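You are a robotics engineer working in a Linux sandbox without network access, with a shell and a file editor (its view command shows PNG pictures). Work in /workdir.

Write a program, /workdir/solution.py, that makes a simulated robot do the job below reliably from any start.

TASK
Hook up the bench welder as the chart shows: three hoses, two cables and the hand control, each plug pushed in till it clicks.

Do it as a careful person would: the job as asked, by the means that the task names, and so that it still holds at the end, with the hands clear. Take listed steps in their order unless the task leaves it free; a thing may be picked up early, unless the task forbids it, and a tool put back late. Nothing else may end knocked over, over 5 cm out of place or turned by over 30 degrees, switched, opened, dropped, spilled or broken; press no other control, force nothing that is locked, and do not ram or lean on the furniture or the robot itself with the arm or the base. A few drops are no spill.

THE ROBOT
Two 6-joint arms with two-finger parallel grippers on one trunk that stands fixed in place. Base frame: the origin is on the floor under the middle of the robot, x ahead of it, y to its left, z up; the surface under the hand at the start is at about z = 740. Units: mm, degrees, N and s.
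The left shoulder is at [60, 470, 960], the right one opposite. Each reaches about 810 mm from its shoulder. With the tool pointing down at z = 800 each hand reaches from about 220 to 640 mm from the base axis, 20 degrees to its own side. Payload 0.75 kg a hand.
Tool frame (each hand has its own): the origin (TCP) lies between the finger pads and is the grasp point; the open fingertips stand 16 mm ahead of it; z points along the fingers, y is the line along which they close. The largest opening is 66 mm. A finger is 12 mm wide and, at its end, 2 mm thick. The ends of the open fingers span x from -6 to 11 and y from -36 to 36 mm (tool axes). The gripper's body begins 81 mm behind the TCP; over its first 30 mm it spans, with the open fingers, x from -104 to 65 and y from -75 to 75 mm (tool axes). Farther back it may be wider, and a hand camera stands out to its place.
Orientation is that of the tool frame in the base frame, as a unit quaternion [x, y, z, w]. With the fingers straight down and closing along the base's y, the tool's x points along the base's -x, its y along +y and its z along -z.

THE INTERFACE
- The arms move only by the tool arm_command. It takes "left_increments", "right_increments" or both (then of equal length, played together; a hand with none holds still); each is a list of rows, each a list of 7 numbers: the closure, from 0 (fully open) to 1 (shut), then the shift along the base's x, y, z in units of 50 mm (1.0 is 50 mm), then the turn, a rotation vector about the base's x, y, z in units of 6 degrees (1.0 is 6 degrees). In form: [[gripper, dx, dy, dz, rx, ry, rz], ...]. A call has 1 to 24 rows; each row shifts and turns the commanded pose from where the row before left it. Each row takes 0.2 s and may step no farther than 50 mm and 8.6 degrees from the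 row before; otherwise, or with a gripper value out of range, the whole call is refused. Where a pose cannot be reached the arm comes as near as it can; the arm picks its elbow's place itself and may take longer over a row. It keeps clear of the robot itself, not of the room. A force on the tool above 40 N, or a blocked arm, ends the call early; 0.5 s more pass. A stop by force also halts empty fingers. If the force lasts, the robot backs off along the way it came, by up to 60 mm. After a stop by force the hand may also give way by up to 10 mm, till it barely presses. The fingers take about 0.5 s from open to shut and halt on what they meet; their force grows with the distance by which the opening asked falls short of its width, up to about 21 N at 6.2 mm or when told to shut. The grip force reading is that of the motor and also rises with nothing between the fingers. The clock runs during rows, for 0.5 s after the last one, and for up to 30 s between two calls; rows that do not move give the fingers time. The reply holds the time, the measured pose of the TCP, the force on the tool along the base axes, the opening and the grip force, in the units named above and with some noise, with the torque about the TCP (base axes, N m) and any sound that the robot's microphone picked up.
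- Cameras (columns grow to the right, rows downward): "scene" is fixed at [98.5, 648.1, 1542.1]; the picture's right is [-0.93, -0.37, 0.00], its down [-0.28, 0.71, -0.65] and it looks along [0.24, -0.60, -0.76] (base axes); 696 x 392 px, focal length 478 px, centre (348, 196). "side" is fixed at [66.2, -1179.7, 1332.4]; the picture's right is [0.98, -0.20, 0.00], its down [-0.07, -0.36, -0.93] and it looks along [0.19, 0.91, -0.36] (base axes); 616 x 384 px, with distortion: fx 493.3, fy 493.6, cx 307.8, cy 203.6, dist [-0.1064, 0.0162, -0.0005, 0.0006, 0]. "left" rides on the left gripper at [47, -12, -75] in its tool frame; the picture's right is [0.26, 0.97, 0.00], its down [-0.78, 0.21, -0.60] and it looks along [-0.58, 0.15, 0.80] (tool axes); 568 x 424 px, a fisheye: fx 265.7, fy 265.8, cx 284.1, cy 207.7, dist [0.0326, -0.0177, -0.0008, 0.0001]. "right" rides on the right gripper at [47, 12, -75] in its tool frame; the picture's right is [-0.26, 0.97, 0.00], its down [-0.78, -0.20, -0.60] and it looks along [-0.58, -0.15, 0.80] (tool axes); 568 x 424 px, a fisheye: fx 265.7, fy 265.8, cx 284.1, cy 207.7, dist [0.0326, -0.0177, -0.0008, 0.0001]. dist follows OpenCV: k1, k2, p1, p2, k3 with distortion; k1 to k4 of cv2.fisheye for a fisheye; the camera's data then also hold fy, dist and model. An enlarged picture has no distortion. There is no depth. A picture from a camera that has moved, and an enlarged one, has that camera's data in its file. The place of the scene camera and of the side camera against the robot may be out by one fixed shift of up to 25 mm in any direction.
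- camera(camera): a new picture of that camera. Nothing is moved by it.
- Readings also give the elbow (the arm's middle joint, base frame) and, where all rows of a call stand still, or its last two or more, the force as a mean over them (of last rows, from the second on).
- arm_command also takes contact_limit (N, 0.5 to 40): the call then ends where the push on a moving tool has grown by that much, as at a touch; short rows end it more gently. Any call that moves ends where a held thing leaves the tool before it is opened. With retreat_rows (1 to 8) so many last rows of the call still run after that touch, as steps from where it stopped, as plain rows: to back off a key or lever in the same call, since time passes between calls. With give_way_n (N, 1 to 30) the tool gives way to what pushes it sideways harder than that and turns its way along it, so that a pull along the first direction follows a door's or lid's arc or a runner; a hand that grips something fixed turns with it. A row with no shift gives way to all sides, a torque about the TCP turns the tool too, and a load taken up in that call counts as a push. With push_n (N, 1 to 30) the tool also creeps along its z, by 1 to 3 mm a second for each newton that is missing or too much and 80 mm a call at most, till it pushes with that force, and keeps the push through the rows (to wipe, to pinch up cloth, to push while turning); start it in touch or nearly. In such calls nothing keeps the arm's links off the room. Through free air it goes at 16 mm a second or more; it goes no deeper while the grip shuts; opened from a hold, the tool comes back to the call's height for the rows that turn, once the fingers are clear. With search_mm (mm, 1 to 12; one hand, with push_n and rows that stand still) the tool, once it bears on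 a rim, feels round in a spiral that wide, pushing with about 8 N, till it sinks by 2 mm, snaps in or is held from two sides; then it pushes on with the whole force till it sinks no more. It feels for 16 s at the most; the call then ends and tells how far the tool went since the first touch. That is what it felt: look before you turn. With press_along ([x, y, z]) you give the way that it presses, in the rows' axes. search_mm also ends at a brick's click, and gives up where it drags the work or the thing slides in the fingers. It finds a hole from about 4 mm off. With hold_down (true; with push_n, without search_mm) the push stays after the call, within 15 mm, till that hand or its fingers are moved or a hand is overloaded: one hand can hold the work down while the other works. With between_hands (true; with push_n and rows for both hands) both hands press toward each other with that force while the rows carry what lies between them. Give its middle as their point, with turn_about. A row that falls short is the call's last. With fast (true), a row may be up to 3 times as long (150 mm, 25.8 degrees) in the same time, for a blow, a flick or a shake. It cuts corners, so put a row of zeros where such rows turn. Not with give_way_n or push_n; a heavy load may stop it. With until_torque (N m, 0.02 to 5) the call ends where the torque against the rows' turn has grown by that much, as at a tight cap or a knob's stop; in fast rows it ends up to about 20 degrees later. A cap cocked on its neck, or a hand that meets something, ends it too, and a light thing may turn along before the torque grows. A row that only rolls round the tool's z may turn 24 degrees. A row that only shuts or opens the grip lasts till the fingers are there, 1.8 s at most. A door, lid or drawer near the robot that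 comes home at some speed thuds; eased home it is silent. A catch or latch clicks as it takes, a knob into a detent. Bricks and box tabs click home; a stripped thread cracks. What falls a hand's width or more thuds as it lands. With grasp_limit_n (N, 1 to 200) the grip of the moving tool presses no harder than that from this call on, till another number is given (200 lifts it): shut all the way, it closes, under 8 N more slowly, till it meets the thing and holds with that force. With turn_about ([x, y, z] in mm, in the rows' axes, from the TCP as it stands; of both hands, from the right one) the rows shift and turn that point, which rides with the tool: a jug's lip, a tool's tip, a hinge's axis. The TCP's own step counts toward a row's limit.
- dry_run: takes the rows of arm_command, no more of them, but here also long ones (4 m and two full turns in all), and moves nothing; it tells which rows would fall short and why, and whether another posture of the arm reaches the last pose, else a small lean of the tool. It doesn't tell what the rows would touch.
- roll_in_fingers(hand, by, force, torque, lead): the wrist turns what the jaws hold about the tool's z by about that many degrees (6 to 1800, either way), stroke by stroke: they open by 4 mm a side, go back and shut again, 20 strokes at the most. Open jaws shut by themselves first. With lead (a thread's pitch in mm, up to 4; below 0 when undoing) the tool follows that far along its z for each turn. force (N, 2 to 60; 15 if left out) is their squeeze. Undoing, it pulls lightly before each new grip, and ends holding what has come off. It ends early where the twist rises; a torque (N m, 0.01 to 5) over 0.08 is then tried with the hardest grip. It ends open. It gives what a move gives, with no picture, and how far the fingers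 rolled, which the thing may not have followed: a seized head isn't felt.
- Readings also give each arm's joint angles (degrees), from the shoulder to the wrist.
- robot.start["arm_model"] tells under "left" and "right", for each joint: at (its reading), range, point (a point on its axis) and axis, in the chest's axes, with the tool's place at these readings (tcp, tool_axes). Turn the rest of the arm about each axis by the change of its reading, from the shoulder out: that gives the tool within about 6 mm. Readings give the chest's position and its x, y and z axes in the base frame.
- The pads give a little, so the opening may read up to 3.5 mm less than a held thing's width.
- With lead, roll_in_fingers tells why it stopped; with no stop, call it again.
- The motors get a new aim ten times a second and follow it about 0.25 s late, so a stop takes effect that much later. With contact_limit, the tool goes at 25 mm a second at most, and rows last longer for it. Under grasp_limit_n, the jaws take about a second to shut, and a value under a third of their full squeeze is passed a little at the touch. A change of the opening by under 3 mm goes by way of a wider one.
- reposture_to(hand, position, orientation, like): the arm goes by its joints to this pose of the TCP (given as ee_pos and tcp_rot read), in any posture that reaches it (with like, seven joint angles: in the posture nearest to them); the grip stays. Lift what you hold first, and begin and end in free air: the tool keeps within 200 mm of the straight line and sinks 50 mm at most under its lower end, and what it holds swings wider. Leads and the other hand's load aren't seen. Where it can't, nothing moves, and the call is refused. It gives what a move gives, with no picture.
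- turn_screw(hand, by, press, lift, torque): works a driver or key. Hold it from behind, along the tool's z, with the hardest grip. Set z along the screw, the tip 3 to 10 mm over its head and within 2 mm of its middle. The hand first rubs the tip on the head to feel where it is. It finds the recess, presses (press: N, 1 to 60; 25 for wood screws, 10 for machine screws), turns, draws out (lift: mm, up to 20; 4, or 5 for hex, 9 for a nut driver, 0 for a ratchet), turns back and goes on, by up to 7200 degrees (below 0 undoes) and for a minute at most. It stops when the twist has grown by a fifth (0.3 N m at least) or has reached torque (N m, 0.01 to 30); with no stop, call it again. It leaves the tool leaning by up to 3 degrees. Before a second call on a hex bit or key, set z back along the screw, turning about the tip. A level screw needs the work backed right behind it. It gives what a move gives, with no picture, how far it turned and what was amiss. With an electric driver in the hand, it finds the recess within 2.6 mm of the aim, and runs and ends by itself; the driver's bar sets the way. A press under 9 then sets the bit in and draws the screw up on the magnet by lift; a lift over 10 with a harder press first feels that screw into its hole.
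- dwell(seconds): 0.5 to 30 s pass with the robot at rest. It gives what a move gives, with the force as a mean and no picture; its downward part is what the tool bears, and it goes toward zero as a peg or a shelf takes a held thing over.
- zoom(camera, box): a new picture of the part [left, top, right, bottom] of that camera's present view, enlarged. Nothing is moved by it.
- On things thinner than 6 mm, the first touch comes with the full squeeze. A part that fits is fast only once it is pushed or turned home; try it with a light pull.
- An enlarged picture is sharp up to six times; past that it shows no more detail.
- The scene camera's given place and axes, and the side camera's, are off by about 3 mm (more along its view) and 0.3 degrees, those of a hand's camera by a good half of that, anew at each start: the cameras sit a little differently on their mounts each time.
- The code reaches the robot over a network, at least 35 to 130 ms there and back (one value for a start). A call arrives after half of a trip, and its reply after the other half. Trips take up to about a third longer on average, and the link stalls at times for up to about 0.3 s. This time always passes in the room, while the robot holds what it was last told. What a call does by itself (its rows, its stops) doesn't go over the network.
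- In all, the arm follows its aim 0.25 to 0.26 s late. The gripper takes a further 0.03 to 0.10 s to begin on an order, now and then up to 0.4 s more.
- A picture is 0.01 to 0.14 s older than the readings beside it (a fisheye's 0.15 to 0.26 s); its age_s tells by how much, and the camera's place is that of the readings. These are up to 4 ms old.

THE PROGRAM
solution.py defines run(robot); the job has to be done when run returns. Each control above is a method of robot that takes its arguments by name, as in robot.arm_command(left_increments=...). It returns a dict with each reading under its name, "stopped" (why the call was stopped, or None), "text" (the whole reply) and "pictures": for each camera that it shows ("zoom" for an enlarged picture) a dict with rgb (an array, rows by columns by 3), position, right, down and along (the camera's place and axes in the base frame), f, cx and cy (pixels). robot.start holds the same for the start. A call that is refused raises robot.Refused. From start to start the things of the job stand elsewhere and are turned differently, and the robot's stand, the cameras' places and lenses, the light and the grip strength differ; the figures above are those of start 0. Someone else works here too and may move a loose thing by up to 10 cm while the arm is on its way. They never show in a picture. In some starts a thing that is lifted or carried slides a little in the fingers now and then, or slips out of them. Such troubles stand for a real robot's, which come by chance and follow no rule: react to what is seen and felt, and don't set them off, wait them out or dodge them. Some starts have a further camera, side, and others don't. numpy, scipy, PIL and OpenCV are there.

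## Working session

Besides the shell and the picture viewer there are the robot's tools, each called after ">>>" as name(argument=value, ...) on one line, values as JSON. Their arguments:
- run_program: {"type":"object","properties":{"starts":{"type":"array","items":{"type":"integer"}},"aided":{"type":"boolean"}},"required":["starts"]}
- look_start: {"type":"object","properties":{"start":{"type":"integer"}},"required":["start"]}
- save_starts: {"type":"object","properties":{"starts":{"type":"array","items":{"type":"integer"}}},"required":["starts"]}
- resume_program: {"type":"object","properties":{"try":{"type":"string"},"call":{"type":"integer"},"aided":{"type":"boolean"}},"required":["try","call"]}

Start 0 reads:
t: 0.0
left_ee_pos: [305.5, 178.5, 1067.8]
left_tcp_rot: [0.002, 1.0, 0.005, -0.003]
left_contact_force: [-0.5, -0.5, -0.4]
left_moment: [0.01, -0.03, 0.01]
left_opening: 66.3
left_finger_force: 0.1
left_joint angles: [49.9, 4.7, 0.0, 82.8, 0.0, 93.3, 49.7]
left_elbow: [112.8, 406.1, 1253.4]
right_ee_pos: [262.3, -122.2, 1074.0]
right_tcp_rot: [0.0, 1.0, -0.006, -0.003]
right_contact_force: [0.5, -0.2, 0.3]
right_moment: [0.01, 0.0, -0.01]
right_opening: 66.0
right_finger_force: 0.0
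right_joint angles: [59.9, 9.1, 0.0, 75.7, -0.1, 96.0, 59.8]
right_elbow: [109.8, -379.1, 1244.9]
chest position: [-0.0, 0.1, 959.9]
chest axes: [[1.0, 0.0, 0.0], [0.0, 1.0, 0.0], [0.0, 0.0, 1.0]]
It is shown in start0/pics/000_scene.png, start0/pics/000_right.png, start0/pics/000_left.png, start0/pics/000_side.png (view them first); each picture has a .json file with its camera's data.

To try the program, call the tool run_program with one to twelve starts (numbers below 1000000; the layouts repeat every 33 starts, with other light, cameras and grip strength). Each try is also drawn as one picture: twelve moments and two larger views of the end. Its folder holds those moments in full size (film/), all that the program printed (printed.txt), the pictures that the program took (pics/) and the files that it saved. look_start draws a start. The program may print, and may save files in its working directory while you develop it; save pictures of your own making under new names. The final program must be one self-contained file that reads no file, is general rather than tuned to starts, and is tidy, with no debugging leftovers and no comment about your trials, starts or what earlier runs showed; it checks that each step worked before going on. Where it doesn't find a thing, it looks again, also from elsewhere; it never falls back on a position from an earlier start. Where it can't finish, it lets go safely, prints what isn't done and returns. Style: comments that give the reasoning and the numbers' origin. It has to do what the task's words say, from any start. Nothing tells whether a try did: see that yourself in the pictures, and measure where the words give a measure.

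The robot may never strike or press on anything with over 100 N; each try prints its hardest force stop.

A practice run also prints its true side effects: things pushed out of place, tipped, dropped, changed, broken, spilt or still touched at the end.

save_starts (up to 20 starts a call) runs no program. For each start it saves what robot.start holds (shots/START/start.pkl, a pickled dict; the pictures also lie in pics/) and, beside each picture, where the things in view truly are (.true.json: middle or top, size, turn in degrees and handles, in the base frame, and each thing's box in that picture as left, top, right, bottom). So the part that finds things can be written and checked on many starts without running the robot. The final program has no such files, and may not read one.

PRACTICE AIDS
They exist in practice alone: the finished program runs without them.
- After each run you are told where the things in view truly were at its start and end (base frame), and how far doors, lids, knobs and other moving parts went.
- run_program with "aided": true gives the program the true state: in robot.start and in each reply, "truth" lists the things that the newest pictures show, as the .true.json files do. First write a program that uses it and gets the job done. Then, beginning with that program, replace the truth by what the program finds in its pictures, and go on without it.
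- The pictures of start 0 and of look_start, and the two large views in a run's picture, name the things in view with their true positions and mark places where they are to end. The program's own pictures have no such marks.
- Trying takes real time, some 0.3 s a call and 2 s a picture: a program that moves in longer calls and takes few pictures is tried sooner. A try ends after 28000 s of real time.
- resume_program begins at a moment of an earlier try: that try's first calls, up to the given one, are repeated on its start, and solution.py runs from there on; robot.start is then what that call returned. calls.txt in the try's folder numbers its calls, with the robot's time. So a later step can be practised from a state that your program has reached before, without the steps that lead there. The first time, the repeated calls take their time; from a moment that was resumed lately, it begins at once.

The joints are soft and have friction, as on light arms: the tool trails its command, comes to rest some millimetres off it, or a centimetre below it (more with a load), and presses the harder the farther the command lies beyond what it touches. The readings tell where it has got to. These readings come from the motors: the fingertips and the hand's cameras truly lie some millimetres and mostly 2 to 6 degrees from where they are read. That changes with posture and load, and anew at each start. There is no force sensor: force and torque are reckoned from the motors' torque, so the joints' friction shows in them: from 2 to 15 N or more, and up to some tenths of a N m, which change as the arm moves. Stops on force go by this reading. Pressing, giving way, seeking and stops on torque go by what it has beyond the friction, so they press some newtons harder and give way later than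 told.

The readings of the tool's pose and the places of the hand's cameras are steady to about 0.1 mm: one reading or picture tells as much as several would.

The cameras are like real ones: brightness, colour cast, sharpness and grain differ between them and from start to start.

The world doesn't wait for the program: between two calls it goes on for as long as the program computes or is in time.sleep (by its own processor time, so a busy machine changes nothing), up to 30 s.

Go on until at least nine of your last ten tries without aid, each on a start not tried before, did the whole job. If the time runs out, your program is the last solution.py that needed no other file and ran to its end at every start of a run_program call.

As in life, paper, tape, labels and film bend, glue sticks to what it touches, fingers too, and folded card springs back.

```bash
cd /workdir; ls -laR . | head -60; cat start0/pics/*.json; nproc; free -g; python3 -c "import cv2, scipy, numpy; print(cv2.__version__, scipy.__version__, numpy.__version__)"
```

```text
.:
total 16
drwxr-xr-x  4 agent agent 4096 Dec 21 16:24 .
drwxr-xr-x 22 root  root  4096 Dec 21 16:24 ..
drwxr-xr-x  2 agent agent 4096 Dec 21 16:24 pics
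drwxr-xr-x  3 agent agent 4096 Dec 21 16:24 start0

./pics:
total 8
drwxr-xr-x 2 agent agent 4096 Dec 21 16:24 .
drwxr-xr-x 4 agent agent 4096 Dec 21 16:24 ..

./start0:
total 12
drwxr-xr-x 3 agent agent 4096 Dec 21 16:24 .
drwxr-xr-x 4 agent agent 4096 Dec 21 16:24 ..
drwxr-xr-x 2 agent agent 4096 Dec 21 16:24 pics

./start0/pics:
total 1368
drwxr-xr-x 2 agent agent   4096 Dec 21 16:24 .
drwxr-xr-x 3 agent agent   4096 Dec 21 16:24 ..
-rw-r--r-- 1 agent agent    273 Jan  1  1970 000_left.json
-rw-r--r-- 1 agent agent 352105 Jan  1  1970 000_left.png
-rw-r--r-- 1 agent agent    276 Jan  1  1970 000_right.json
-rw-r--r-- 1 agent agent 314459 Jan  1  1970 000_right.png
-rw-r--r-- 1 agent agent    196 Jan  1  1970 000_scene.json
-rw-r--r-- 1 agent agent 386874 Jan  1  1970 000_scene.png
-rw-r--r-- 1 agent agent    274 Jan  1  1970 000_side.json
-rw-r--r-- 1 agent agent 316517 Jan  1  1970 000_side.png
{"position": [258.8, 165.7, 1144.1], "right": [-0.2521, 0.9676, 0.0126], "down": [0.7808, 0.1958, 0.5933], "along": [0.5717, 0.1594, -0.8048], "f": 265.7, "cx": 284.1, "cy": 207.7, "fy": 265.8, "dist": [0.0326, -0.0177, -0.0008, 0.0001], "model": "fisheye", "age_s": 0.226}{"position": [215.7, -108.3, 1148.4], "right": [0.2563, 0.9665, -0.0129], "down": [0.7789, -0.1986, 0.5948], "along": [0.5723, -0.1625, -0.8038], "f": 265.7, "cx": 284.1, "cy": 207.7, "fy": 265.8, "dist": [0.0326, -0.0177, -0.0008, 0.0001], "model": "fisheye", "age_s": 0.199}{"position": [98.5, 648.1, 1542.1], "right": [-0.9295, -0.3689, 0.0], "down": [-0.2816, 0.7094, -0.6461], "along": [0.2383, -0.6005, -0.7632], "f": 477.7, "cx": 348.0, "cy": 196.0, "age_s": 0.035}{"position": [66.2, -1179.7, 1332.4], "right": [0.9795, -0.2017, 0.0], "down": [-0.0736, -0.3575, -0.931], "along": [0.1878, 0.9119, -0.365], "f":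 493.3, "cx": 307.8, "cy": 203.6, "fy": 493.6, "dist": [-0.1064, 0.0162, -0.0005, 0.0006, 0], "model": "radial", "age_s": 0.048}2
               total        used        free      shared  buff/cache   available
Mem:               3           0           3           0           0           3
Swap:              0           0           0
4.12.0 1.16.1 2.3.5
```

View /workdir/start0/pics/000_scene.png

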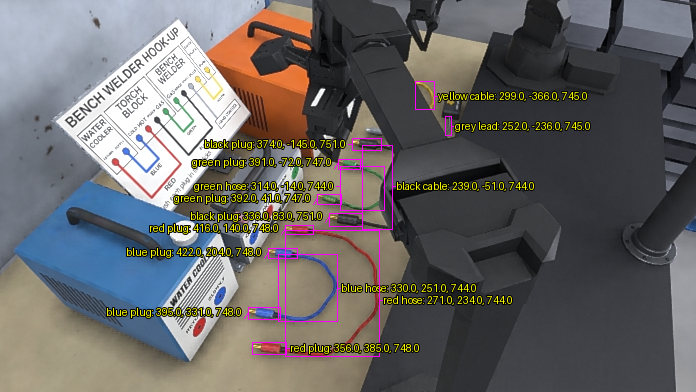

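View /workdir/start0/pics/000_right.png

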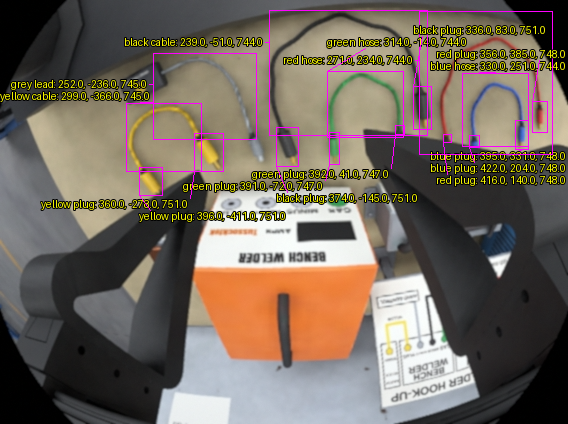

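View /workdir/start0/pics/000_left.png

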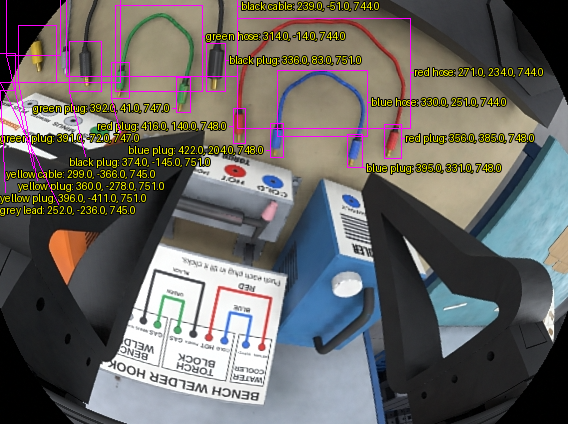

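View /workdir/start0/pics/000_side.png

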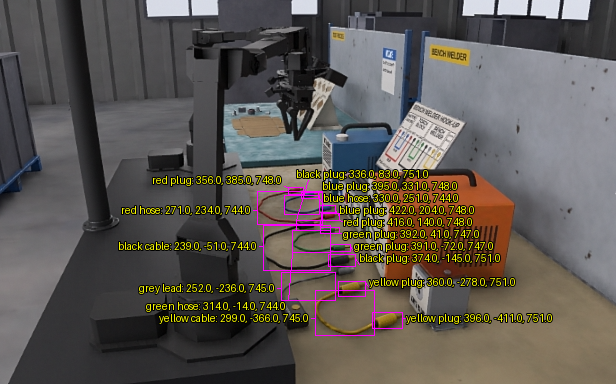

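>>> save_starts(starts=[0,1,2,3,4,5,6,7,8,9,10,11,12,13,14,15,16,17,18,19])

```text
shots/0: start.pkl, pics/000_scene.true.json, pics/000_right.true.json, pics/000_left.true.json, pics/000_side.true.json
shots/1: start.pkl, pics/000_scene.true.json, pics/000_right.true.json, pics/000_left.true.json, pics/000_side.true.json
shots/2: start.pkl, pics/000_scene.true.json, pics/000_right.true.json, pics/000_left.true.json, pics/000_side.true.json
shots/3: start.pkl, pics/000_scene.true.json, pics/000_right.true.json, pics/000_left.true.json, pics/000_side.true.json
shots/4: start.pkl, pics/000_scene.true.json, pics/000_right.true.json, pics/000_left.true.json, pics/000_side.true.json
shots/5: start.pkl, pics/000_scene.true.json, pics/000_right.true.json, pics/000_left.true.json, pics/000_side.true.json
shots/6: start.pkl, pics/000_scene.true.json, pics/000_right.true.json, pics/000_left.true.json, pics/000_side.true.json
shots/7: start.pkl, pics/000_scene.true.json, pics/000_right.true.json, pics/000_left.true.json, pics/000_side.true.json
shots/8: start.pkl, pics/000_scene.true.json, pics/000_right.true.json, pics/000_left.true.json, pics/000_side.true.json
shots/9: start.pkl, pics/000_scene.true.json, pics/000_right.true.json, pics/000_left.true.json, pics/000_side.true.json
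shots/10: start.pkl, pics/000_scene.true.json, pics/000_right.true.json, pics/000_left.true.json, pics/000_side.true.json
shots/11: start.pkl, pics/000_scene.true.json, pics/000_right.true.json, pics/000_left.true.json, pics/000_side.true.json
shots/12: start.pkl, pics/000_scene.true.json, pics/000_right.true.json, pics/000_left.true.json, pics/000_side.true.json
shots/13: start.pkl, pics/000_scene.true.json, pics/000_right.true.json, pics/000_left.true.json, pics/000_side.true.json
shots/14: start.pkl, pics/000_scene.true.json, pics/000_right.true.json, pics/000_left.true.json, pics/000_side.true.json
shots/15: start.pkl, pics/000_scene.true.json, pics/000_right.true.json, pics/000_left.true.json, pics/000_side.true.json
shots/16: start.pkl, pics/000_scene.true.json, pics/000_right.true.json, pics/000_left.true.json, pics/000_side.true.json
shots/17: start.pkl, pics/000_scene.true.json, pics/000_right.true.json, pics/000_left.true.json, pics/000_side.true.json
shots/18: start.pkl, pics/000_scene.true.json, pics/000_right.true.json, pics/000_left.true.json, pics/000_side.true.json
shots/19: start.pkl, pics/000_scene.true.json, pics/000_right.true.json, pics/000_left.true.json, pics/000_side.true.json
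```

>>> save_starts(starts=[20,21,22,23,24,25,26,27,28,29,30,31,32])

```text
shots/20: start.pkl, pics/000_scene.true.json, pics/000_right.true.json, pics/000_left.true.json, pics/000_side.true.json
shots/21: start.pkl, pics/000_scene.true.json, pics/000_right.true.json, pics/000_left.true.json, pics/000_side.true.json
shots/22: start.pkl, pics/000_scene.true.json, pics/000_right.true.json, pics/000_left.true.json, pics/000_side.true.json
shots/23: start.pkl, pics/000_scene.true.json, pics/000_right.true.json, pics/000_left.true.json, pics/000_side.true.json
shots/24: start.pkl, pics/000_scene.true.json, pics/000_right.true.json, pics/000_left.true.json, pics/000_side.true.json
shots/25: start.pkl, pics/000_scene.true.json, pics/000_right.true.json, pics/000_left.true.json, pics/000_side.true.json
shots/26: start.pkl, pics/000_scene.true.json, pics/000_right.true.json, pics/000_left.true.json, pics/000_side.true.json
shots/27: start.pkl, pics/000_scene.true.json, pics/000_right.true.json, pics/000_left.true.json, pics/000_side.true.json
shots/28: start.pkl, pics/000_scene.true.json, pics/000_right.true.json, pics/000_left.true.json, pics/000_side.true.json
shots/29: start.pkl, pics/000_scene.true.json, pics/000_right.true.json, pics/000_left.true.json, pics/000_side.true.json
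shots/30: start.pkl, pics/000_scene.true.json, pics/000_right.true.json, pics/000_left.true.json, pics/000_side.true.json
shots/31: start.pkl, pics/000_scene.true.json, pics/000_right.true.json, pics/000_left.true.json, pics/000_side.true.json
shots/32: start.pkl, pics/000_scene.true.json, pics/000_right.true.json, pics/000_left.true.json, pics/000_side.true.json
```

```bash
cd /workdir; ls shots/0 shots/0/pics; cat shots/0/pics/000_scene.true.json; echo; cat shots/0/pics/000_right.true.json; python3 -c "
import pickle
d=pickle.load(open('shots/0/start.pkl','rb'))
for k,v in d.items():
    if k!='pictures': print(k, v)
    else:
        for c,p in v.items(): print(c, {a:b for a,b in p.items() if a!='rgb'})
"
```

```text
shots/0:
pics
start.pkl

shots/0/pics:
000_left.json
000_left.png
000_left.true.json
000_right.json
000_right.png
000_right.true.json
000_scene.json
000_scene.png
000_scene.true.json
000_side.json
000_side.png
000_side.true.json
{"time_s": 0.0, "things": [{"name": "blue hose", "centre": [330.0, 251.0, 744.0], "corners": [[395.0, 198.0, 748.0], [368.0, 325.0, 748.0], [307.0, 295.0, 743.0], [333.0, 198.0, 743.0]], "top_z": 748.0, "box": [278, 254, 337, 321]}, {"name": "blue plug", "centre": [395.0, 331.0, 748.0], "size": [16.0, 16.0, 57.0], "yaw": -78.0, "tilt": 90, "foot_top_z": [740.0, 756.0], "box": [248, 307, 280, 319]}, {"name": "blue plug", "centre": [422.0, 204.0, 748.0], "size": [16.0, 16.0, 57.0], "yaw": -78.0, "tilt": 90, "foot_top_z": [740.0, 756.0], "box": [268, 248, 297, 258]}, {"name": "red hose", "centre": [271.0, 234.0, 744.0], "corners": [[389.0, 133.0, 748.0], [329.0, 378.0, 748.0], [236.0, 329.0, 743.0], [265.0, 145.0, 743.0]], "top_z": 748.0, "box": [285, 230, 379, 356]}, {"name": "red plug", "centre": [356.0, 385.0, 748.0], "size": [16.0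, 16.0, 57.0], "yaw": -76.0, "tilt": 90, "foot_top_z": [740.0, 756.0], "box": [252, 342, 286, 354]}, {"name": "red plug", "centre": [416.0, 140.0, 748.0], "size": [16.0, 16.0, 57.0], "yaw": -76.0, "tilt": 90, "foot_top_z": [740.0, 756.0], "box": [285, 225, 313, 234]}, {"name": "green hose", "centre": [314.0, -14.0, 744.0], "corners": [[364.0, -71.0, 747.0], [366.0, 42.0, 747.0], [304.0, 32.0, 743.0], [292.0, -50.0, 743.0]], "top_z": 747.0, "box": [340, 166, 384, 210]}, {"name": "green plug", "centre": [392.0, 41.0, 747.0], "size": [15.0, 15.0, 55.0], "yaw": -91.0, "tilt": 90, "foot_top_z": [740.0, 755.0], "box": [317, 194, 341, 204]}, {"name": "green plug", "centre": [391.0, -72.0, 747.0], "size": [15.0, 15.0, 55.0], "yaw": -91.0, "tilt": 90, "foot_top_z": [740.0, 755.0], "box": [338, 159, 360, 169]}, {"name": "black cable", "centre": [239.0, -51.0, 744.0], "corners": [[341.0, -151.0, 751.0], [303.0, 77.0, 751.0], [212.0, 40.0, 744.0], [235.0, -143.0, 744.0]], "top_z": 751.0, "box": [362, 145, 392, 229]}, {"name": "black plug", "centre": [336.0, 83.0, 751.0], "size": [22.0, 22.0, 69.0], "yaw": -80.0, "tilt": 90, "foot_top_z": [740.0, 762.0], "box": [329, 213, 362, 226]}, {"name": "black plug", "centre": [374.0, -145.0, 751.0], "size": [22.0, 22.0, 69.0], "yaw": -80.0, "tilt": 90, "foot_top_z": [740.0, 762.0], "box": [352, 138, 381, 150]}, {"name": "yellow cable", "centre": [299.0, -366.0, 745.0], "corners": [[364.0, -420.0, 751.0], [328.0, -287.0, 751.0], [277.0, -312.0, 744.0], [307.0, -424.0, 744.0]], "top_z": 751.0, "box": [415, 81, 434, 109]}, {"name": "yellow plug", "centre": [360.0, -278.0, 751.0], "size": [22.0, 22.0, 69.0], "yaw": -75.0, "tilt": 90, "foot_top_z": [740.0, 762.0]}, {"name": "yellow plug", "centre": [396.0, -411.0, 751.0], "size": [22.0, 22.0, 69.0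], "yaw": -75.0, "tilt": 90, "foot_top_z": [740.0, 762.0]}, {"name": "grey lead", "centre": [252.0, -236.0, 745.0], "corners": [[343.0, -200.0, 749.0], [343.0, -200.0, 749.0], [206.0, -268.0, 744.0], [212.0, -315.0, 752.0]], "top_z": 753.0, "box": [445, 116, 451, 135]}]}
{"time_s": 0.0, "things": [{"name": "blue hose", "centre": [330.0, 251.0, 744.0], "corners": [[395.0, 198.0, 748.0], [368.0, 325.0, 748.0], [307.0, 295.0, 743.0], [333.0, 198.0, 743.0]], "top_z": 748.0, "box": [462, 73, 528, 146]}, {"name": "blue plug", "centre": [395.0, 331.0, 748.0], "size": [16.0, 16.0, 57.0], "yaw": -78.0, "tilt": 90, "foot_top_z": [740.0, 756.0], "box": [515, 120, 528, 149]}, {"name": "blue plug", "centre": [422.0, 204.0, 748.0], "size": [16.0, 16.0, 57.0], "yaw": -78.0, "tilt": 90, "foot_top_z": [740.0, 756.0], "box": [469, 135, 479, 147]}, {"name": "red hose", "centre": [271.0, 234.0, 744.0], "corners": [[389.0, 133.0, 748.0], [329.0, 378.0, 748.0], [236.0, 329.0, 743.0], [265.0, 145.0, 743.0]], "top_z": 748.0, "box": [419, 11, 552, 154]}, {"name": "red plug", "centre": [356.0, 385.0, 748.0], "size": [16.0, 16.0, 57.0], "yaw": -76.0, "tilt": 90, "foot_top_z": [740.0, 756.0], "box": [532, 101, 547, 132]}, {"name": "red plug", "centre": [416.0, 140.0, 748.0], "size": [16.0, 16.0, 57.0], "yaw": -76.0, "tilt": 90, "foot_top_z": [740.0, 756.0], "box": [443, 134, 451, 142]}, {"name": "green hose", "centre": [314.0, -14.0, 744.0], "corners": [[364.0, -71.0, 747.0], [366.0, 42.0, 747.0], [304.0, 32.0, 743.0], [292.0, -50.0, 743.0]], "top_z": 747.0, "box": [327, 71, 403, 137]}, {"name": "green plug", "centre": [392.0, 41.0, 747.0], "size": [15.0, 15.0, 55.0], "yaw": -91.0, "tilt": 90, "foot_top_z": [740.0, 755.0], "box": [395, 125, 404, 134]}, {"name": "green plug", "centre": [391.0, -72.0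, 747.0], "size": [15.0, 15.0, 55.0], "yaw": -91.0, "tilt": 90, "foot_top_z": [740.0, 755.0], "box": [329, 132, 339, 164]}, {"name": "black cable", "centre": [239.0, -51.0, 744.0], "corners": [[341.0, -151.0, 751.0], [303.0, 77.0, 751.0], [212.0, 40.0, 744.0], [235.0, -143.0, 744.0]], "top_z": 751.0, "box": [269, 10, 427, 135]}, {"name": "black plug", "centre": [336.0, 83.0, 751.0], "size": [22.0, 22.0, 69.0], "yaw": -80.0, "tilt": 90, "foot_top_z": [740.0, 762.0], "box": [413, 86, 431, 129]}, {"name": "black plug", "centre": [374.0, -145.0, 751.0], "size": [22.0, 22.0, 69.0], "yaw": -80.0, "tilt": 90, "foot_top_z": [740.0, 762.0], "box": [276, 127, 298, 166]}, {"name": "yellow cable", "centre": [299.0, -366.0, 745.0], "corners": [[364.0, -420.0, 751.0], [328.0, -287.0, 751.0], [277.0, -312.0, 744.0], [307.0, -424.0, 744.0]], "top_z": 751.0, "box": [126, 103, 201, 171]}, {"name": "yellow plug", "centre": [360.0, -278.0, 751.0], "size": [22.0, 22.0, 69.0], "yaw": -75.0, "tilt": 90, "foot_top_z": [740.0, 762.0], "box": [194, 133, 223, 171]}, {"name": "yellow plug", "centre": [396.0, -411.0, 751.0], "size": [22.0, 22.0, 69.0], "yaw": -75.0, "tilt": 90, "foot_top_z": [740.0, 762.0], "box": [139, 167, 162, 195]}, {"name": "grey lead", "centre": [252.0, -236.0, 745.0], "corners": [[343.0, -200.0, 749.0], [343.0, -200.0, 749.0], [206.0, -268.0, 744.0], [212.0, -315.0, 752.0]], "top_z": 753.0, "box": [153, 53, 256, 139]}]}stopped None
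text t: 0.0
left_ee_pos: [305.5, 178.5, 1067.8]
left_tcp_rot: [0.002, 1.0, 0.005, -0.003]
left_contact_force: [-0.5, -0.5, -0.4]
left_moment: [0.01, -0.03, 0.01]
left_opening: 66.3
left_finger_force: 0.1
left_joint angles: [49.9, 4.7, 0.0, 82.8, 0.0, 93.3, 49.7]
left_elbow: [112.8, 406.1, 1253.4]
right_ee_pos: [262.3, -122.2, 1074.0]
right_tcp_rot: [0.0, 1.0, -0.006, -0.003]
right_contact_force: [0.5, -0.2, 0.3]
right_moment: [0.01, 0.0, -0.01]
right_opening: 66.0
right_finger_force: 0.0
right_joint angles: [59.9, 9.1, 0.0, 75.7, -0.1, 96.0, 59.8]
right_elbow: [109.8, -379.1, 1244.9]
chest position: [-0.0, 0.1, 959.9]
chest axes: [[1.0, 0.0, 0.0], [0.0, 1.0, 0.0], [0.0, 0.0, 1.0]]
t 0.0
left_ee_pos [305.5, 178.5, 1067.8]
left_tcp_rot [0.002, 1.0, 0.005, -0.003]
left_contact_force [-0.5, -0.5, -0.4]
left_moment [0.01, -0.03, 0.01]
left_opening 66.3
left_finger_force 0.1
left_joint angles [49.9, 4.7, 0.0, 82.8, 0.0, 93.3, 49.7]
left_elbow [112.8, 406.1, 1253.4]
right_ee_pos [262.3, -122.2, 1074.0]
right_tcp_rot [0.0, 1.0, -0.006, -0.003]
right_contact_force [0.5, -0.2, 0.3]
right_moment [0.01, 0.0, -0.01]
right_opening 66.0
right_finger_force 0.0
right_joint angles [59.9, 9.1, 0.0, 75.7, -0.1, 96.0, 59.8]
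right_elbow [109.8, -379.1, 1244.9]
chest position [-0.0, 0.1, 959.9]
chest axes [[1.0, 0.0, 0.0], [0.0, 1.0, 0.0], [0.0, 0.0, 1.0]]
scene {'position': array([  98.5,  648.1, 1542.1]), 'right': array([-0.9295, -0.3689,  0.    ]), 'down': array([-0.2816,  0.7094, -0.6461]), 'along': array([ 0.2383, -0.6005, -0.7632]), 'f': 477.7, 'cx': 348.0, 'cy': 196.0, 'age_s': 0.035}
right {'position': array([ 215.7, -108.3, 1148.4]), 'right': array([ 0.2563,  0.9665, -0.0129]), 'down': array([ 0.7789, -0.1986,  0.5948]), 'along': array([ 0.5723, -0.1625, -0.8038]), 'f': 265.7, 'cx': 284.1, 'cy': 207.7, 'fy': 265.8, 'dist': array([ 0.0326, -0.0177, -0.0008,  0.0001]), 'model': 'fisheye', 'age_s': 0.199}
left {'position': array([ 258.8,  165.7, 1144.1]), 'right': array([-0.2521,  0.9676,  0.0126]), 'down': array([0.7808, 0.1958, 0.5933]), 'along': array([ 0.5717,  0.1594, -0.8048]), 'f': 265.7, 'cx': 284.1, 'cy': 207.7, 'fy': 265.8, 'dist': array([ 0.0326, -0.0177, -0.0008,  0.0001]), 'model': 'fisheye', 'age_s': 0.226}
side {'position': array([   66.2, -1179.7,  1332.4]), 'right': array([ 0.9795, -0.2017,  0.    ]), 'down': array([-0.0736, -0.3575, -0.931 ]), 'along': array([ 0.1878,  0.9119, -0.365 ]), 'f': 493.3, 'cx': 307.8, 'cy': 203.6, 'fy': 493.6, 'dist': array([-0.1064,  0.0162, -0.0005,  0.0006,  0.    ]), 'model': 'radial', 'age_s': 0.048}
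arm_model {'left': {'at': [49.94, 4.67, 0.0, 82.8, -0.05, 93.26, 49.71], 'range': [[-175.0, 175.0], [-104.0, 70.0], [0.0, 0.0], [2.0, 178.0], [-175.0, 175.0], [-105.0, 126.0], [-175.0, 175.0]], 'point': [[60.0, 470.0, -48.0], [60.0, 470.0, 0.0], [60.0, 470.0, 0.0], [113.9, 405.9, 294.2], [242.5, 252.9, 303.0], [306.8, 176.5, 307.4], [306.0, 177.6, 202.6]], 'axis': [[0.0, 0.0, -1.0], [0.7654, 0.6436, 0.0], [0.0, 0.0, 0.0], [0.7654, 0.6436, 0.0], [-0.6429, 0.7646, -0.0441], [0.7654, 0.6436, 0.0009], [0.0076, -0.0103, 0.9999]], 'slides': [False, False, False, False, False, False, False], 'tcp': [305.4, 178.5, 107.7], 'tool_axes': [[-1.0, 0.0032, 0.0068], [0.0033, 0.9999, 0.0103], [-0.0068, 0.0103, -0.9999]]}, 'right': {'at': [59.87, 9.13, 0.0, 75.72, -0.07, 95.96, 59.8], 'range': [[-175.0, 175.0], [-104.0, 70.0], [0.0, 0.0], [2.0, 178.0], [-175.0, 175.0], [-105.0, 126.0], [-175.0, 175.0]], 'point': [[60.0, -470.0, -48.1], [60.0, -470.0, 0.0], [60.0, -470.0, 0.0], [113.4, -378.0, 286.8], [213.4, -205.7, 304.7], [263.4, -119.6, 313.7], [262.7, -120.9, 209.0]], 'axis': [[0.0, 0.0, 1.0], [-0.8649, 0.5019, 0.0], [0.0, 0.0, 0.0], [-0.8649, 0.5019, 0.0], [0.4999, 0.8614, 0.0899], [-0.8649, 0.502, -0.0012], [-0.006, -0.0128, -0.9999]], 'slides': [False, False, False, False, False, False, False], 'tcp': [262.2, -122.1, 114.0], 'tool_axes': [[-1.0, -0.0003, 0.0052], [-0.0004, 0.9999, -0.0128], [-0.0052, -0.0128, -0.9999]]}}
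```

```bash
cd /workdir; mkdir -p v tools; cat > tools/mont.py <<'E'
import pickle, numpy as np, cv2, sys
def load(s): return pickle.load(open(f'/workdir/shots/{s}/start.pkl','rb'))
if __name__=='__main__':
    cam=sys.argv[1]; a=int(sys.argv[2]); b=int(sys.argv[3])
    ims=[]
    for s in range(a,b):
        d=load(s)
        if cam in d['pictures']:
            im=d['pictures'][cam]['rgb'][:,:,::-1].copy()
            cv2.putText(im,str(s),(5,25),0,0.9,(0,255,255),2)
            ims.append(im)
    H=max(i.shape[0] for i in ims);W=max(i.shape[1] for i in ims)
    n=3
    out=np.zeros((H*((len(ims)+n-1)//n),W*n,3),np.uint8)
    for k,i in enumerate(ims): out[(k//n)*H:(k//n)*H+i.shape[0],(k%n)*W:(k%n)*W+i.shape[1]]=i
    cv2.imwrite(f'/workdir/v/m_{cam}_{a}.png',out)
E
python3 tools/mont.py scene 0 9; python3 tools/mont.py right 0 9; python3 tools/mont.py left 0 9
python3 - <<'E'
import pickle
for s in range(33):
    d=pickle.load(open(f'/workdir/shots/{s}/start.pkl','rb'))
    print(s, d['left_ee_pos'], d['right_ee_pos'], d['chest position'], d['arm_model']['left']['point'][1], d['arm_model']['right']['point'][1], [(c,p['rgb'].shape[:2],p['f']) for c,p in d['pictures'].items()], d['pictures']['scene']['position'])
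E
```

```text
0 [305.5, 178.5, 1067.8] [262.3, -122.2, 1074.0] [-0.0, 0.1, 959.9] [60.0, 470.0, 0.0] [60.0, -470.0, 0.0] [('scene', (392, 696), 477.7), ('right', (424, 568), 265.7), ('left', (424, 568), 265.7), ('side', (384, 616), 493.3)] [  98.5  648.1 1542.1]
1 [398.3, 251.1, 1052.5] [343.2, -82.2, 1035.5] [-0.1, -0.1, 960.1] [60.0, 470.0, 0.0] [60.0, -470.0, 0.0] [('scene', (392, 696), 491.0), ('right', (424, 568), 265.7), ('left', (424, 568), 265.7), ('side', (384, 616), 493.3)] [ 133.6  890.1 1213.1]
2 [374.0, 247.1, 1047.4] [347.3, -56.7, 1010.4] [0.1, 0.1, 959.9] [60.0, 470.0, 0.0] [60.0, -470.0, 0.0] [('scene', (392, 696), 439.3), ('right', (424, 568), 265.7), ('left', (424, 568), 265.7), ('side', (384, 616), 423.4)] [ 229.1  835.2 1425.3]
3 [349.5, 228.7, 1062.1] [345.9, -65.7, 1010.8] [0.2, -0.2, 960.1] [60.0, 470.0, 0.0] [60.0, -470.0, 0.0] [('scene', (392, 696), 428.9), ('right', (424, 568), 265.7), ('left', (424, 568), 265.7), ('side', (384, 616), 446.7)] [ 171.   725.9 1518. ]
4 [339.6, 94.5, 1010.9] [353.1, -222.3, 1013.1] [-0.0, 0.0, 960.0] [60.0, 470.0, 0.0] [60.0, -470.0, 0.0] [('scene', (392, 696), 449.5), ('right', (424, 568), 265.7), ('left', (424, 568), 265.7), ('side', (384, 616), 382.7)] [ 217.7  714.1 1388.4]
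5 [336.4, 105.7, 1011.4] [261.4, -123.1, 1080.8] [-0.1, -0.0, 960.0] [60.0, 470.0, 0.0] [60.0, -470.0, 0.0] [('scene', (392, 696), 484.9), ('right', (424, 568), 265.7), ('left', (424, 568), 265.7), ('side', (384, 616), 393.5)] [ 179.4 -921.4 1084.1]
6 [350.0, 228.4, 1054.0] [346.9, -61.2, 1010.4] [-0.1, 0.1, 959.8] [60.0, 470.0, 0.0] [60.0, -470.0, 0.0] [('scene', (392, 696), 438.2), ('right', (424, 568), 265.7), ('left', (424, 568), 265.7), ('side', (384, 616), 493.3)] [ 165.   808.  1417.2]
7 [325.2, 138.7, 1040.8] [325.8, -134.7, 1011.9] [0.1, 0.2, 959.9] [60.0, 470.0, 0.0] [60.0, -470.0, 0.0] [('scene', (392, 696), 443.7), ('right', (424, 568), 265.7), ('left', (424, 568), 265.7), ('side', (384, 616), 393.0)] [ 197.8  847.6 1234.3]
8 [402.8, 384.4, 1056.3] [348.0, -51.6, 1010.4] [0.1, 0.1, 960.0] [60.0, 470.0, 0.0] [60.0, -470.0, 0.0] [('scene', (392, 696), 450.0), ('right', (424, 568), 265.7), ('left', (424, 568), 265.7), ('side', (384, 616), 374.9)] [  61.3  808.4 1431.1]
9 [394.8, 237.3, 1012.5] [269.6, -102.8, 1060.8] [0.1, -0.0, 959.8] [60.0, 470.0, 0.0] [60.0, -470.0, 0.0] [('scene', (392, 696), 538.5), ('right', (424, 568), 265.7), ('left', (424, 568), 265.7), ('side', (384, 616), 438.0)] [  75.8 1063.8 1584.7]
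10 [338.1, 245.3, 1063.8] [278.2, -75.5, 1065.8] [-0.1, 0.1, 959.9] [60.0, 470.0, 0.0] [60.0, -470.0, 0.0] [('scene', (392, 696), 472.2), ('right', (424, 568), 265.7), ('left', (424, 568), 265.7), ('side', (384, 616), 418.2)] [ 153.7  569.1 1670.1]
11 [358.6, 213.9, 1012.1] [337.5, -100.8, 1011.2] [0.1, 0.1, 960.0] [60.0, 470.0, 0.0] [60.0, -470.0, 0.0] [('scene', (392, 696), 425.9), ('right', (424, 568), 265.7), ('left', (424, 568), 265.7), ('side', (384, 616), 493.3)] [-158.9 -501.6 1440.5]
12 [303.6, 287.9, 1142.1] [353.0, -6.7, 1009.8] [-0.1, -0.0, 959.9] [60.0, 470.0, 0.0] [60.0, -470.0, 0.0] [('scene', (392, 696), 425.5), ('right', (424, 568), 265.7), ('left', (424, 568), 265.7), ('side', (384, 616), 493.3)] [-157.1 -459.2 1497.6]
13 [324.3, 139.7, 1011.9] [273.3, -92.0, 1053.4] [0.0, 0.1, 960.0] [60.0, 470.0, 0.0] [60.0, -470.0, 0.0] [('scene', (392, 696), 482.4), ('right', (424, 568), 265.7), ('left', (424, 568), 265.7), ('side', (384, 616), 420.3)] [-108.1  657.3 1291.9]
14 [329.5, 127.0, 1044.1] [315.2, -157.8, 1088.4] [0.1, -0.1, 959.9] [60.0, 470.0, 0.0] [60.0, -470.0, 0.0] [('scene', (392, 696), 470.1), ('right', (424, 568), 265.7), ('left', (424, 568), 265.7), ('side', (384, 616), 412.2)] [ 149.   796.5 1152.1]
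15 [367.7, 403.2, 1115.8] [287.7, 16.6, 1009.9] [-0.1, 0.0, 960.0] [60.0, 470.0, 0.0] [60.0, -470.0, 0.0] [('scene', (392, 696), 488.0), ('right', (424, 568), 265.7), ('left', (424, 568), 265.7), ('side', (384, 616), 358.5)] [  15.1  942.1 1140.1]
16 [307.9, 173.8, 1108.4] [326.7, -133.3, 1012.2] [-0.1, 0.1, 960.0] [60.0, 470.0, 0.0] [60.0, -470.0, 0.0] [('scene', (392, 696), 432.3), ('right', (424, 568), 265.7), ('left', (424, 568), 265.7), ('side', (384, 616), 422.9)] [ 172.   695.  1483.3]
17 [359.1, 213.8, 1039.6] [277.1, -80.7, 1085.9] [-0.2, 0.0, 960.0] [60.0, 470.0, 0.0] [60.0, -470.0, 0.0] [('scene', (392, 696), 438.4), ('right', (424, 568), 265.7), ('left', (424, 568), 265.7), ('side', (384, 616), 493.3)] [ 208.6  903.8 1176.1]
18 [295.9, 194.9, 1136.7] [336.7, -103.8, 1039.9] [-0.2, -0.1, 960.0] [60.0, 470.0, 0.0] [60.0, -470.0, 0.0] [('scene', (392, 696), 443.9), ('right', (424, 568), 265.7), ('left', (424, 568), 265.7), ('side', (384, 616), 417.2)] [ 162.8  689.8 1552.4]
19 [333.1, 115.4, 1011.8] [302.0, -183.3, 1082.5] [0.2, 0.1, 959.8] [60.0, 470.0, 0.0] [60.0, -470.0, 0.0] [('scene', (392, 696), 438.8), ('right', (424, 568), 265.7), ('left', (424, 568), 265.7), ('side', (384, 616), 467.4)] [ 217.3  722.2 1434.4]
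20 [326.6, 351.9, 1104.9] [288.3, 14.9, 1010.1] [0.1, -0.1, 960.0] [60.0, 470.0, 0.0] [60.0, -470.0, 0.0] [('scene', (392, 696), 514.7), ('right', (424, 568), 265.7), ('left', (424, 568), 265.7), ('side', (384, 616), 390.5)] [  53.1  662.6 1626.9]
21 [335.0, 251.1, 1100.8] [339.7, -90.9, 1011.1] [-0.0, -0.1, 959.9] [60.0, 470.0, 0.0] [60.0, -470.0, 0.0] [('scene', (392, 696), 428.0), ('right', (424, 568), 265.7), ('left', (424, 568), 265.7), ('side', (384, 616), 361.8)] [ 101.2  848.9 1209.4]
22 [292.4, 199.3, 1099.2] [337.7, -100.9, 1010.7] [0.1, 0.0, 960.0] [60.0, 470.0, 0.0] [60.0, -470.0, 0.0] [('scene', (392, 696), 449.5), ('right', (424, 568), 265.7), ('left', (424, 568), 265.7), ('side', (384, 616), 401.0)] [ 235.3  770.4 1474. ]
23 [337.8, 101.4, 1034.2] [373.7, -185.6, 1011.7] [0.1, -0.1, 960.1] [60.0, 470.0, 0.0] [60.0, -470.0, 0.0] [('scene', (392, 696), 511.9), ('right', (424, 568), 265.7), ('left', (424, 568), 265.7), ('side', (384, 616), 493.3)] [ 135.2 -901.2 1087.5]
24 [319.2, 151.5, 1052.6] [259.6, -125.3, 1083.4] [-0.1, 0.1, 960.2] [60.0, 470.0, 0.0] [60.0, -470.0, 0.0] [('scene', (392, 696), 436.6), ('right', (424, 568), 265.7), ('left', (424, 568), 265.7), ('side', (384, 616), 493.3)] [  26.5  840.2 1290.3]
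25 [333.3, 116.5, 1044.3] [349.0, -229.1, 1045.9] [-0.1, 0.3, 959.9] [60.0, 470.0, 0.0] [60.0, -470.0, 0.0] [('scene', (392, 696), 444.4), ('right', (424, 568), 265.7), ('left', (424, 568), 265.7), ('side', (384, 616), 448.4)] [ 135.7  578.9 1552.7]
26 [359.7, 409.4, 1091.6] [352.2, -12.2, 1009.9] [0.0, -0.1, 959.9] [60.0, 470.0, 0.0] [60.0, -470.0, 0.0] [('scene', (392, 696), 465.3), ('right', (424, 568), 265.7), ('left', (424, 568), 265.7), ('side', (384, 616), 493.3)] [  12.5  796.  1449.3]
27 [362.8, 276.2, 1036.2] [284.2, -51.3, 1084.6] [0.0, -0.0, 960.0] [60.0, 470.0, 0.0] [60.0, -470.0, 0.0] [('scene', (392, 696), 430.8), ('right', (424, 568), 265.7), ('left', (424, 568), 265.7), ('side', (384, 616), 406.4)] [  90.3  583.4 1649.7]
28 [308.5, 173.1, 1054.4] [340.2, -89.3, 1010.6] [-0.1, -0.1, 960.1] [60.0, 470.0, 0.0] [60.0, -470.0, 0.0] [('scene', (392, 696), 440.7), ('right', (424, 568), 265.7), ('left', (424, 568), 265.7), ('side', (384, 616), 367.6)] [ 255.9  927.1 1128.8]
29 [401.9, 320.9, 1089.6] [283.2, -53.9, 1048.1] [-0.1, 0.1, 960.2] [60.0, 470.0, 0.0] [60.0, -470.0, 0.0] [('scene', (392, 696), 538.5), ('right', (424, 568), 265.7), ('left', (424, 568), 265.7), ('side', (384, 616), 437.7)] [ -16.7  840.7 1271.5]
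30 [261.6, 123.8, 1071.7] [336.4, -105.3, 1011.0] [0.0, 0.2, 960.1] [60.0, 470.0, 0.0] [60.0, -470.0, 0.0] [('scene', (392, 696), 437.8), ('right', (424, 568), 265.7), ('left', (424, 568), 265.7), ('side', (384, 616), 405.0)] [ 109.1  800.2 1250.5]
31 [321.6, 306.8, 1063.2] [352.7, -6.9, 1009.8] [-0.1, -0.1, 960.1] [60.0, 470.0, 0.0] [60.0, -470.0, 0.0] [('scene', (392, 696), 475.1), ('right', (424, 568), 265.7), ('left', (424, 568), 265.7), ('side', (384, 616), 438.0)] [ -45.1  895.9 1117.3]
32 [325.9, 135.6, 1059.1] [336.8, -103.6, 1011.0] [-0.2, 0.0, 960.1] [60.0, 470.0, 0.0] [60.0, -470.0, 0.0] [('scene', (392, 696), 489.0), ('right', (424, 568), 265.7), ('left', (424, 568), 265.7), ('side', (384, 616), 493.3)] [  99.1 -839.7 1133.6]
```

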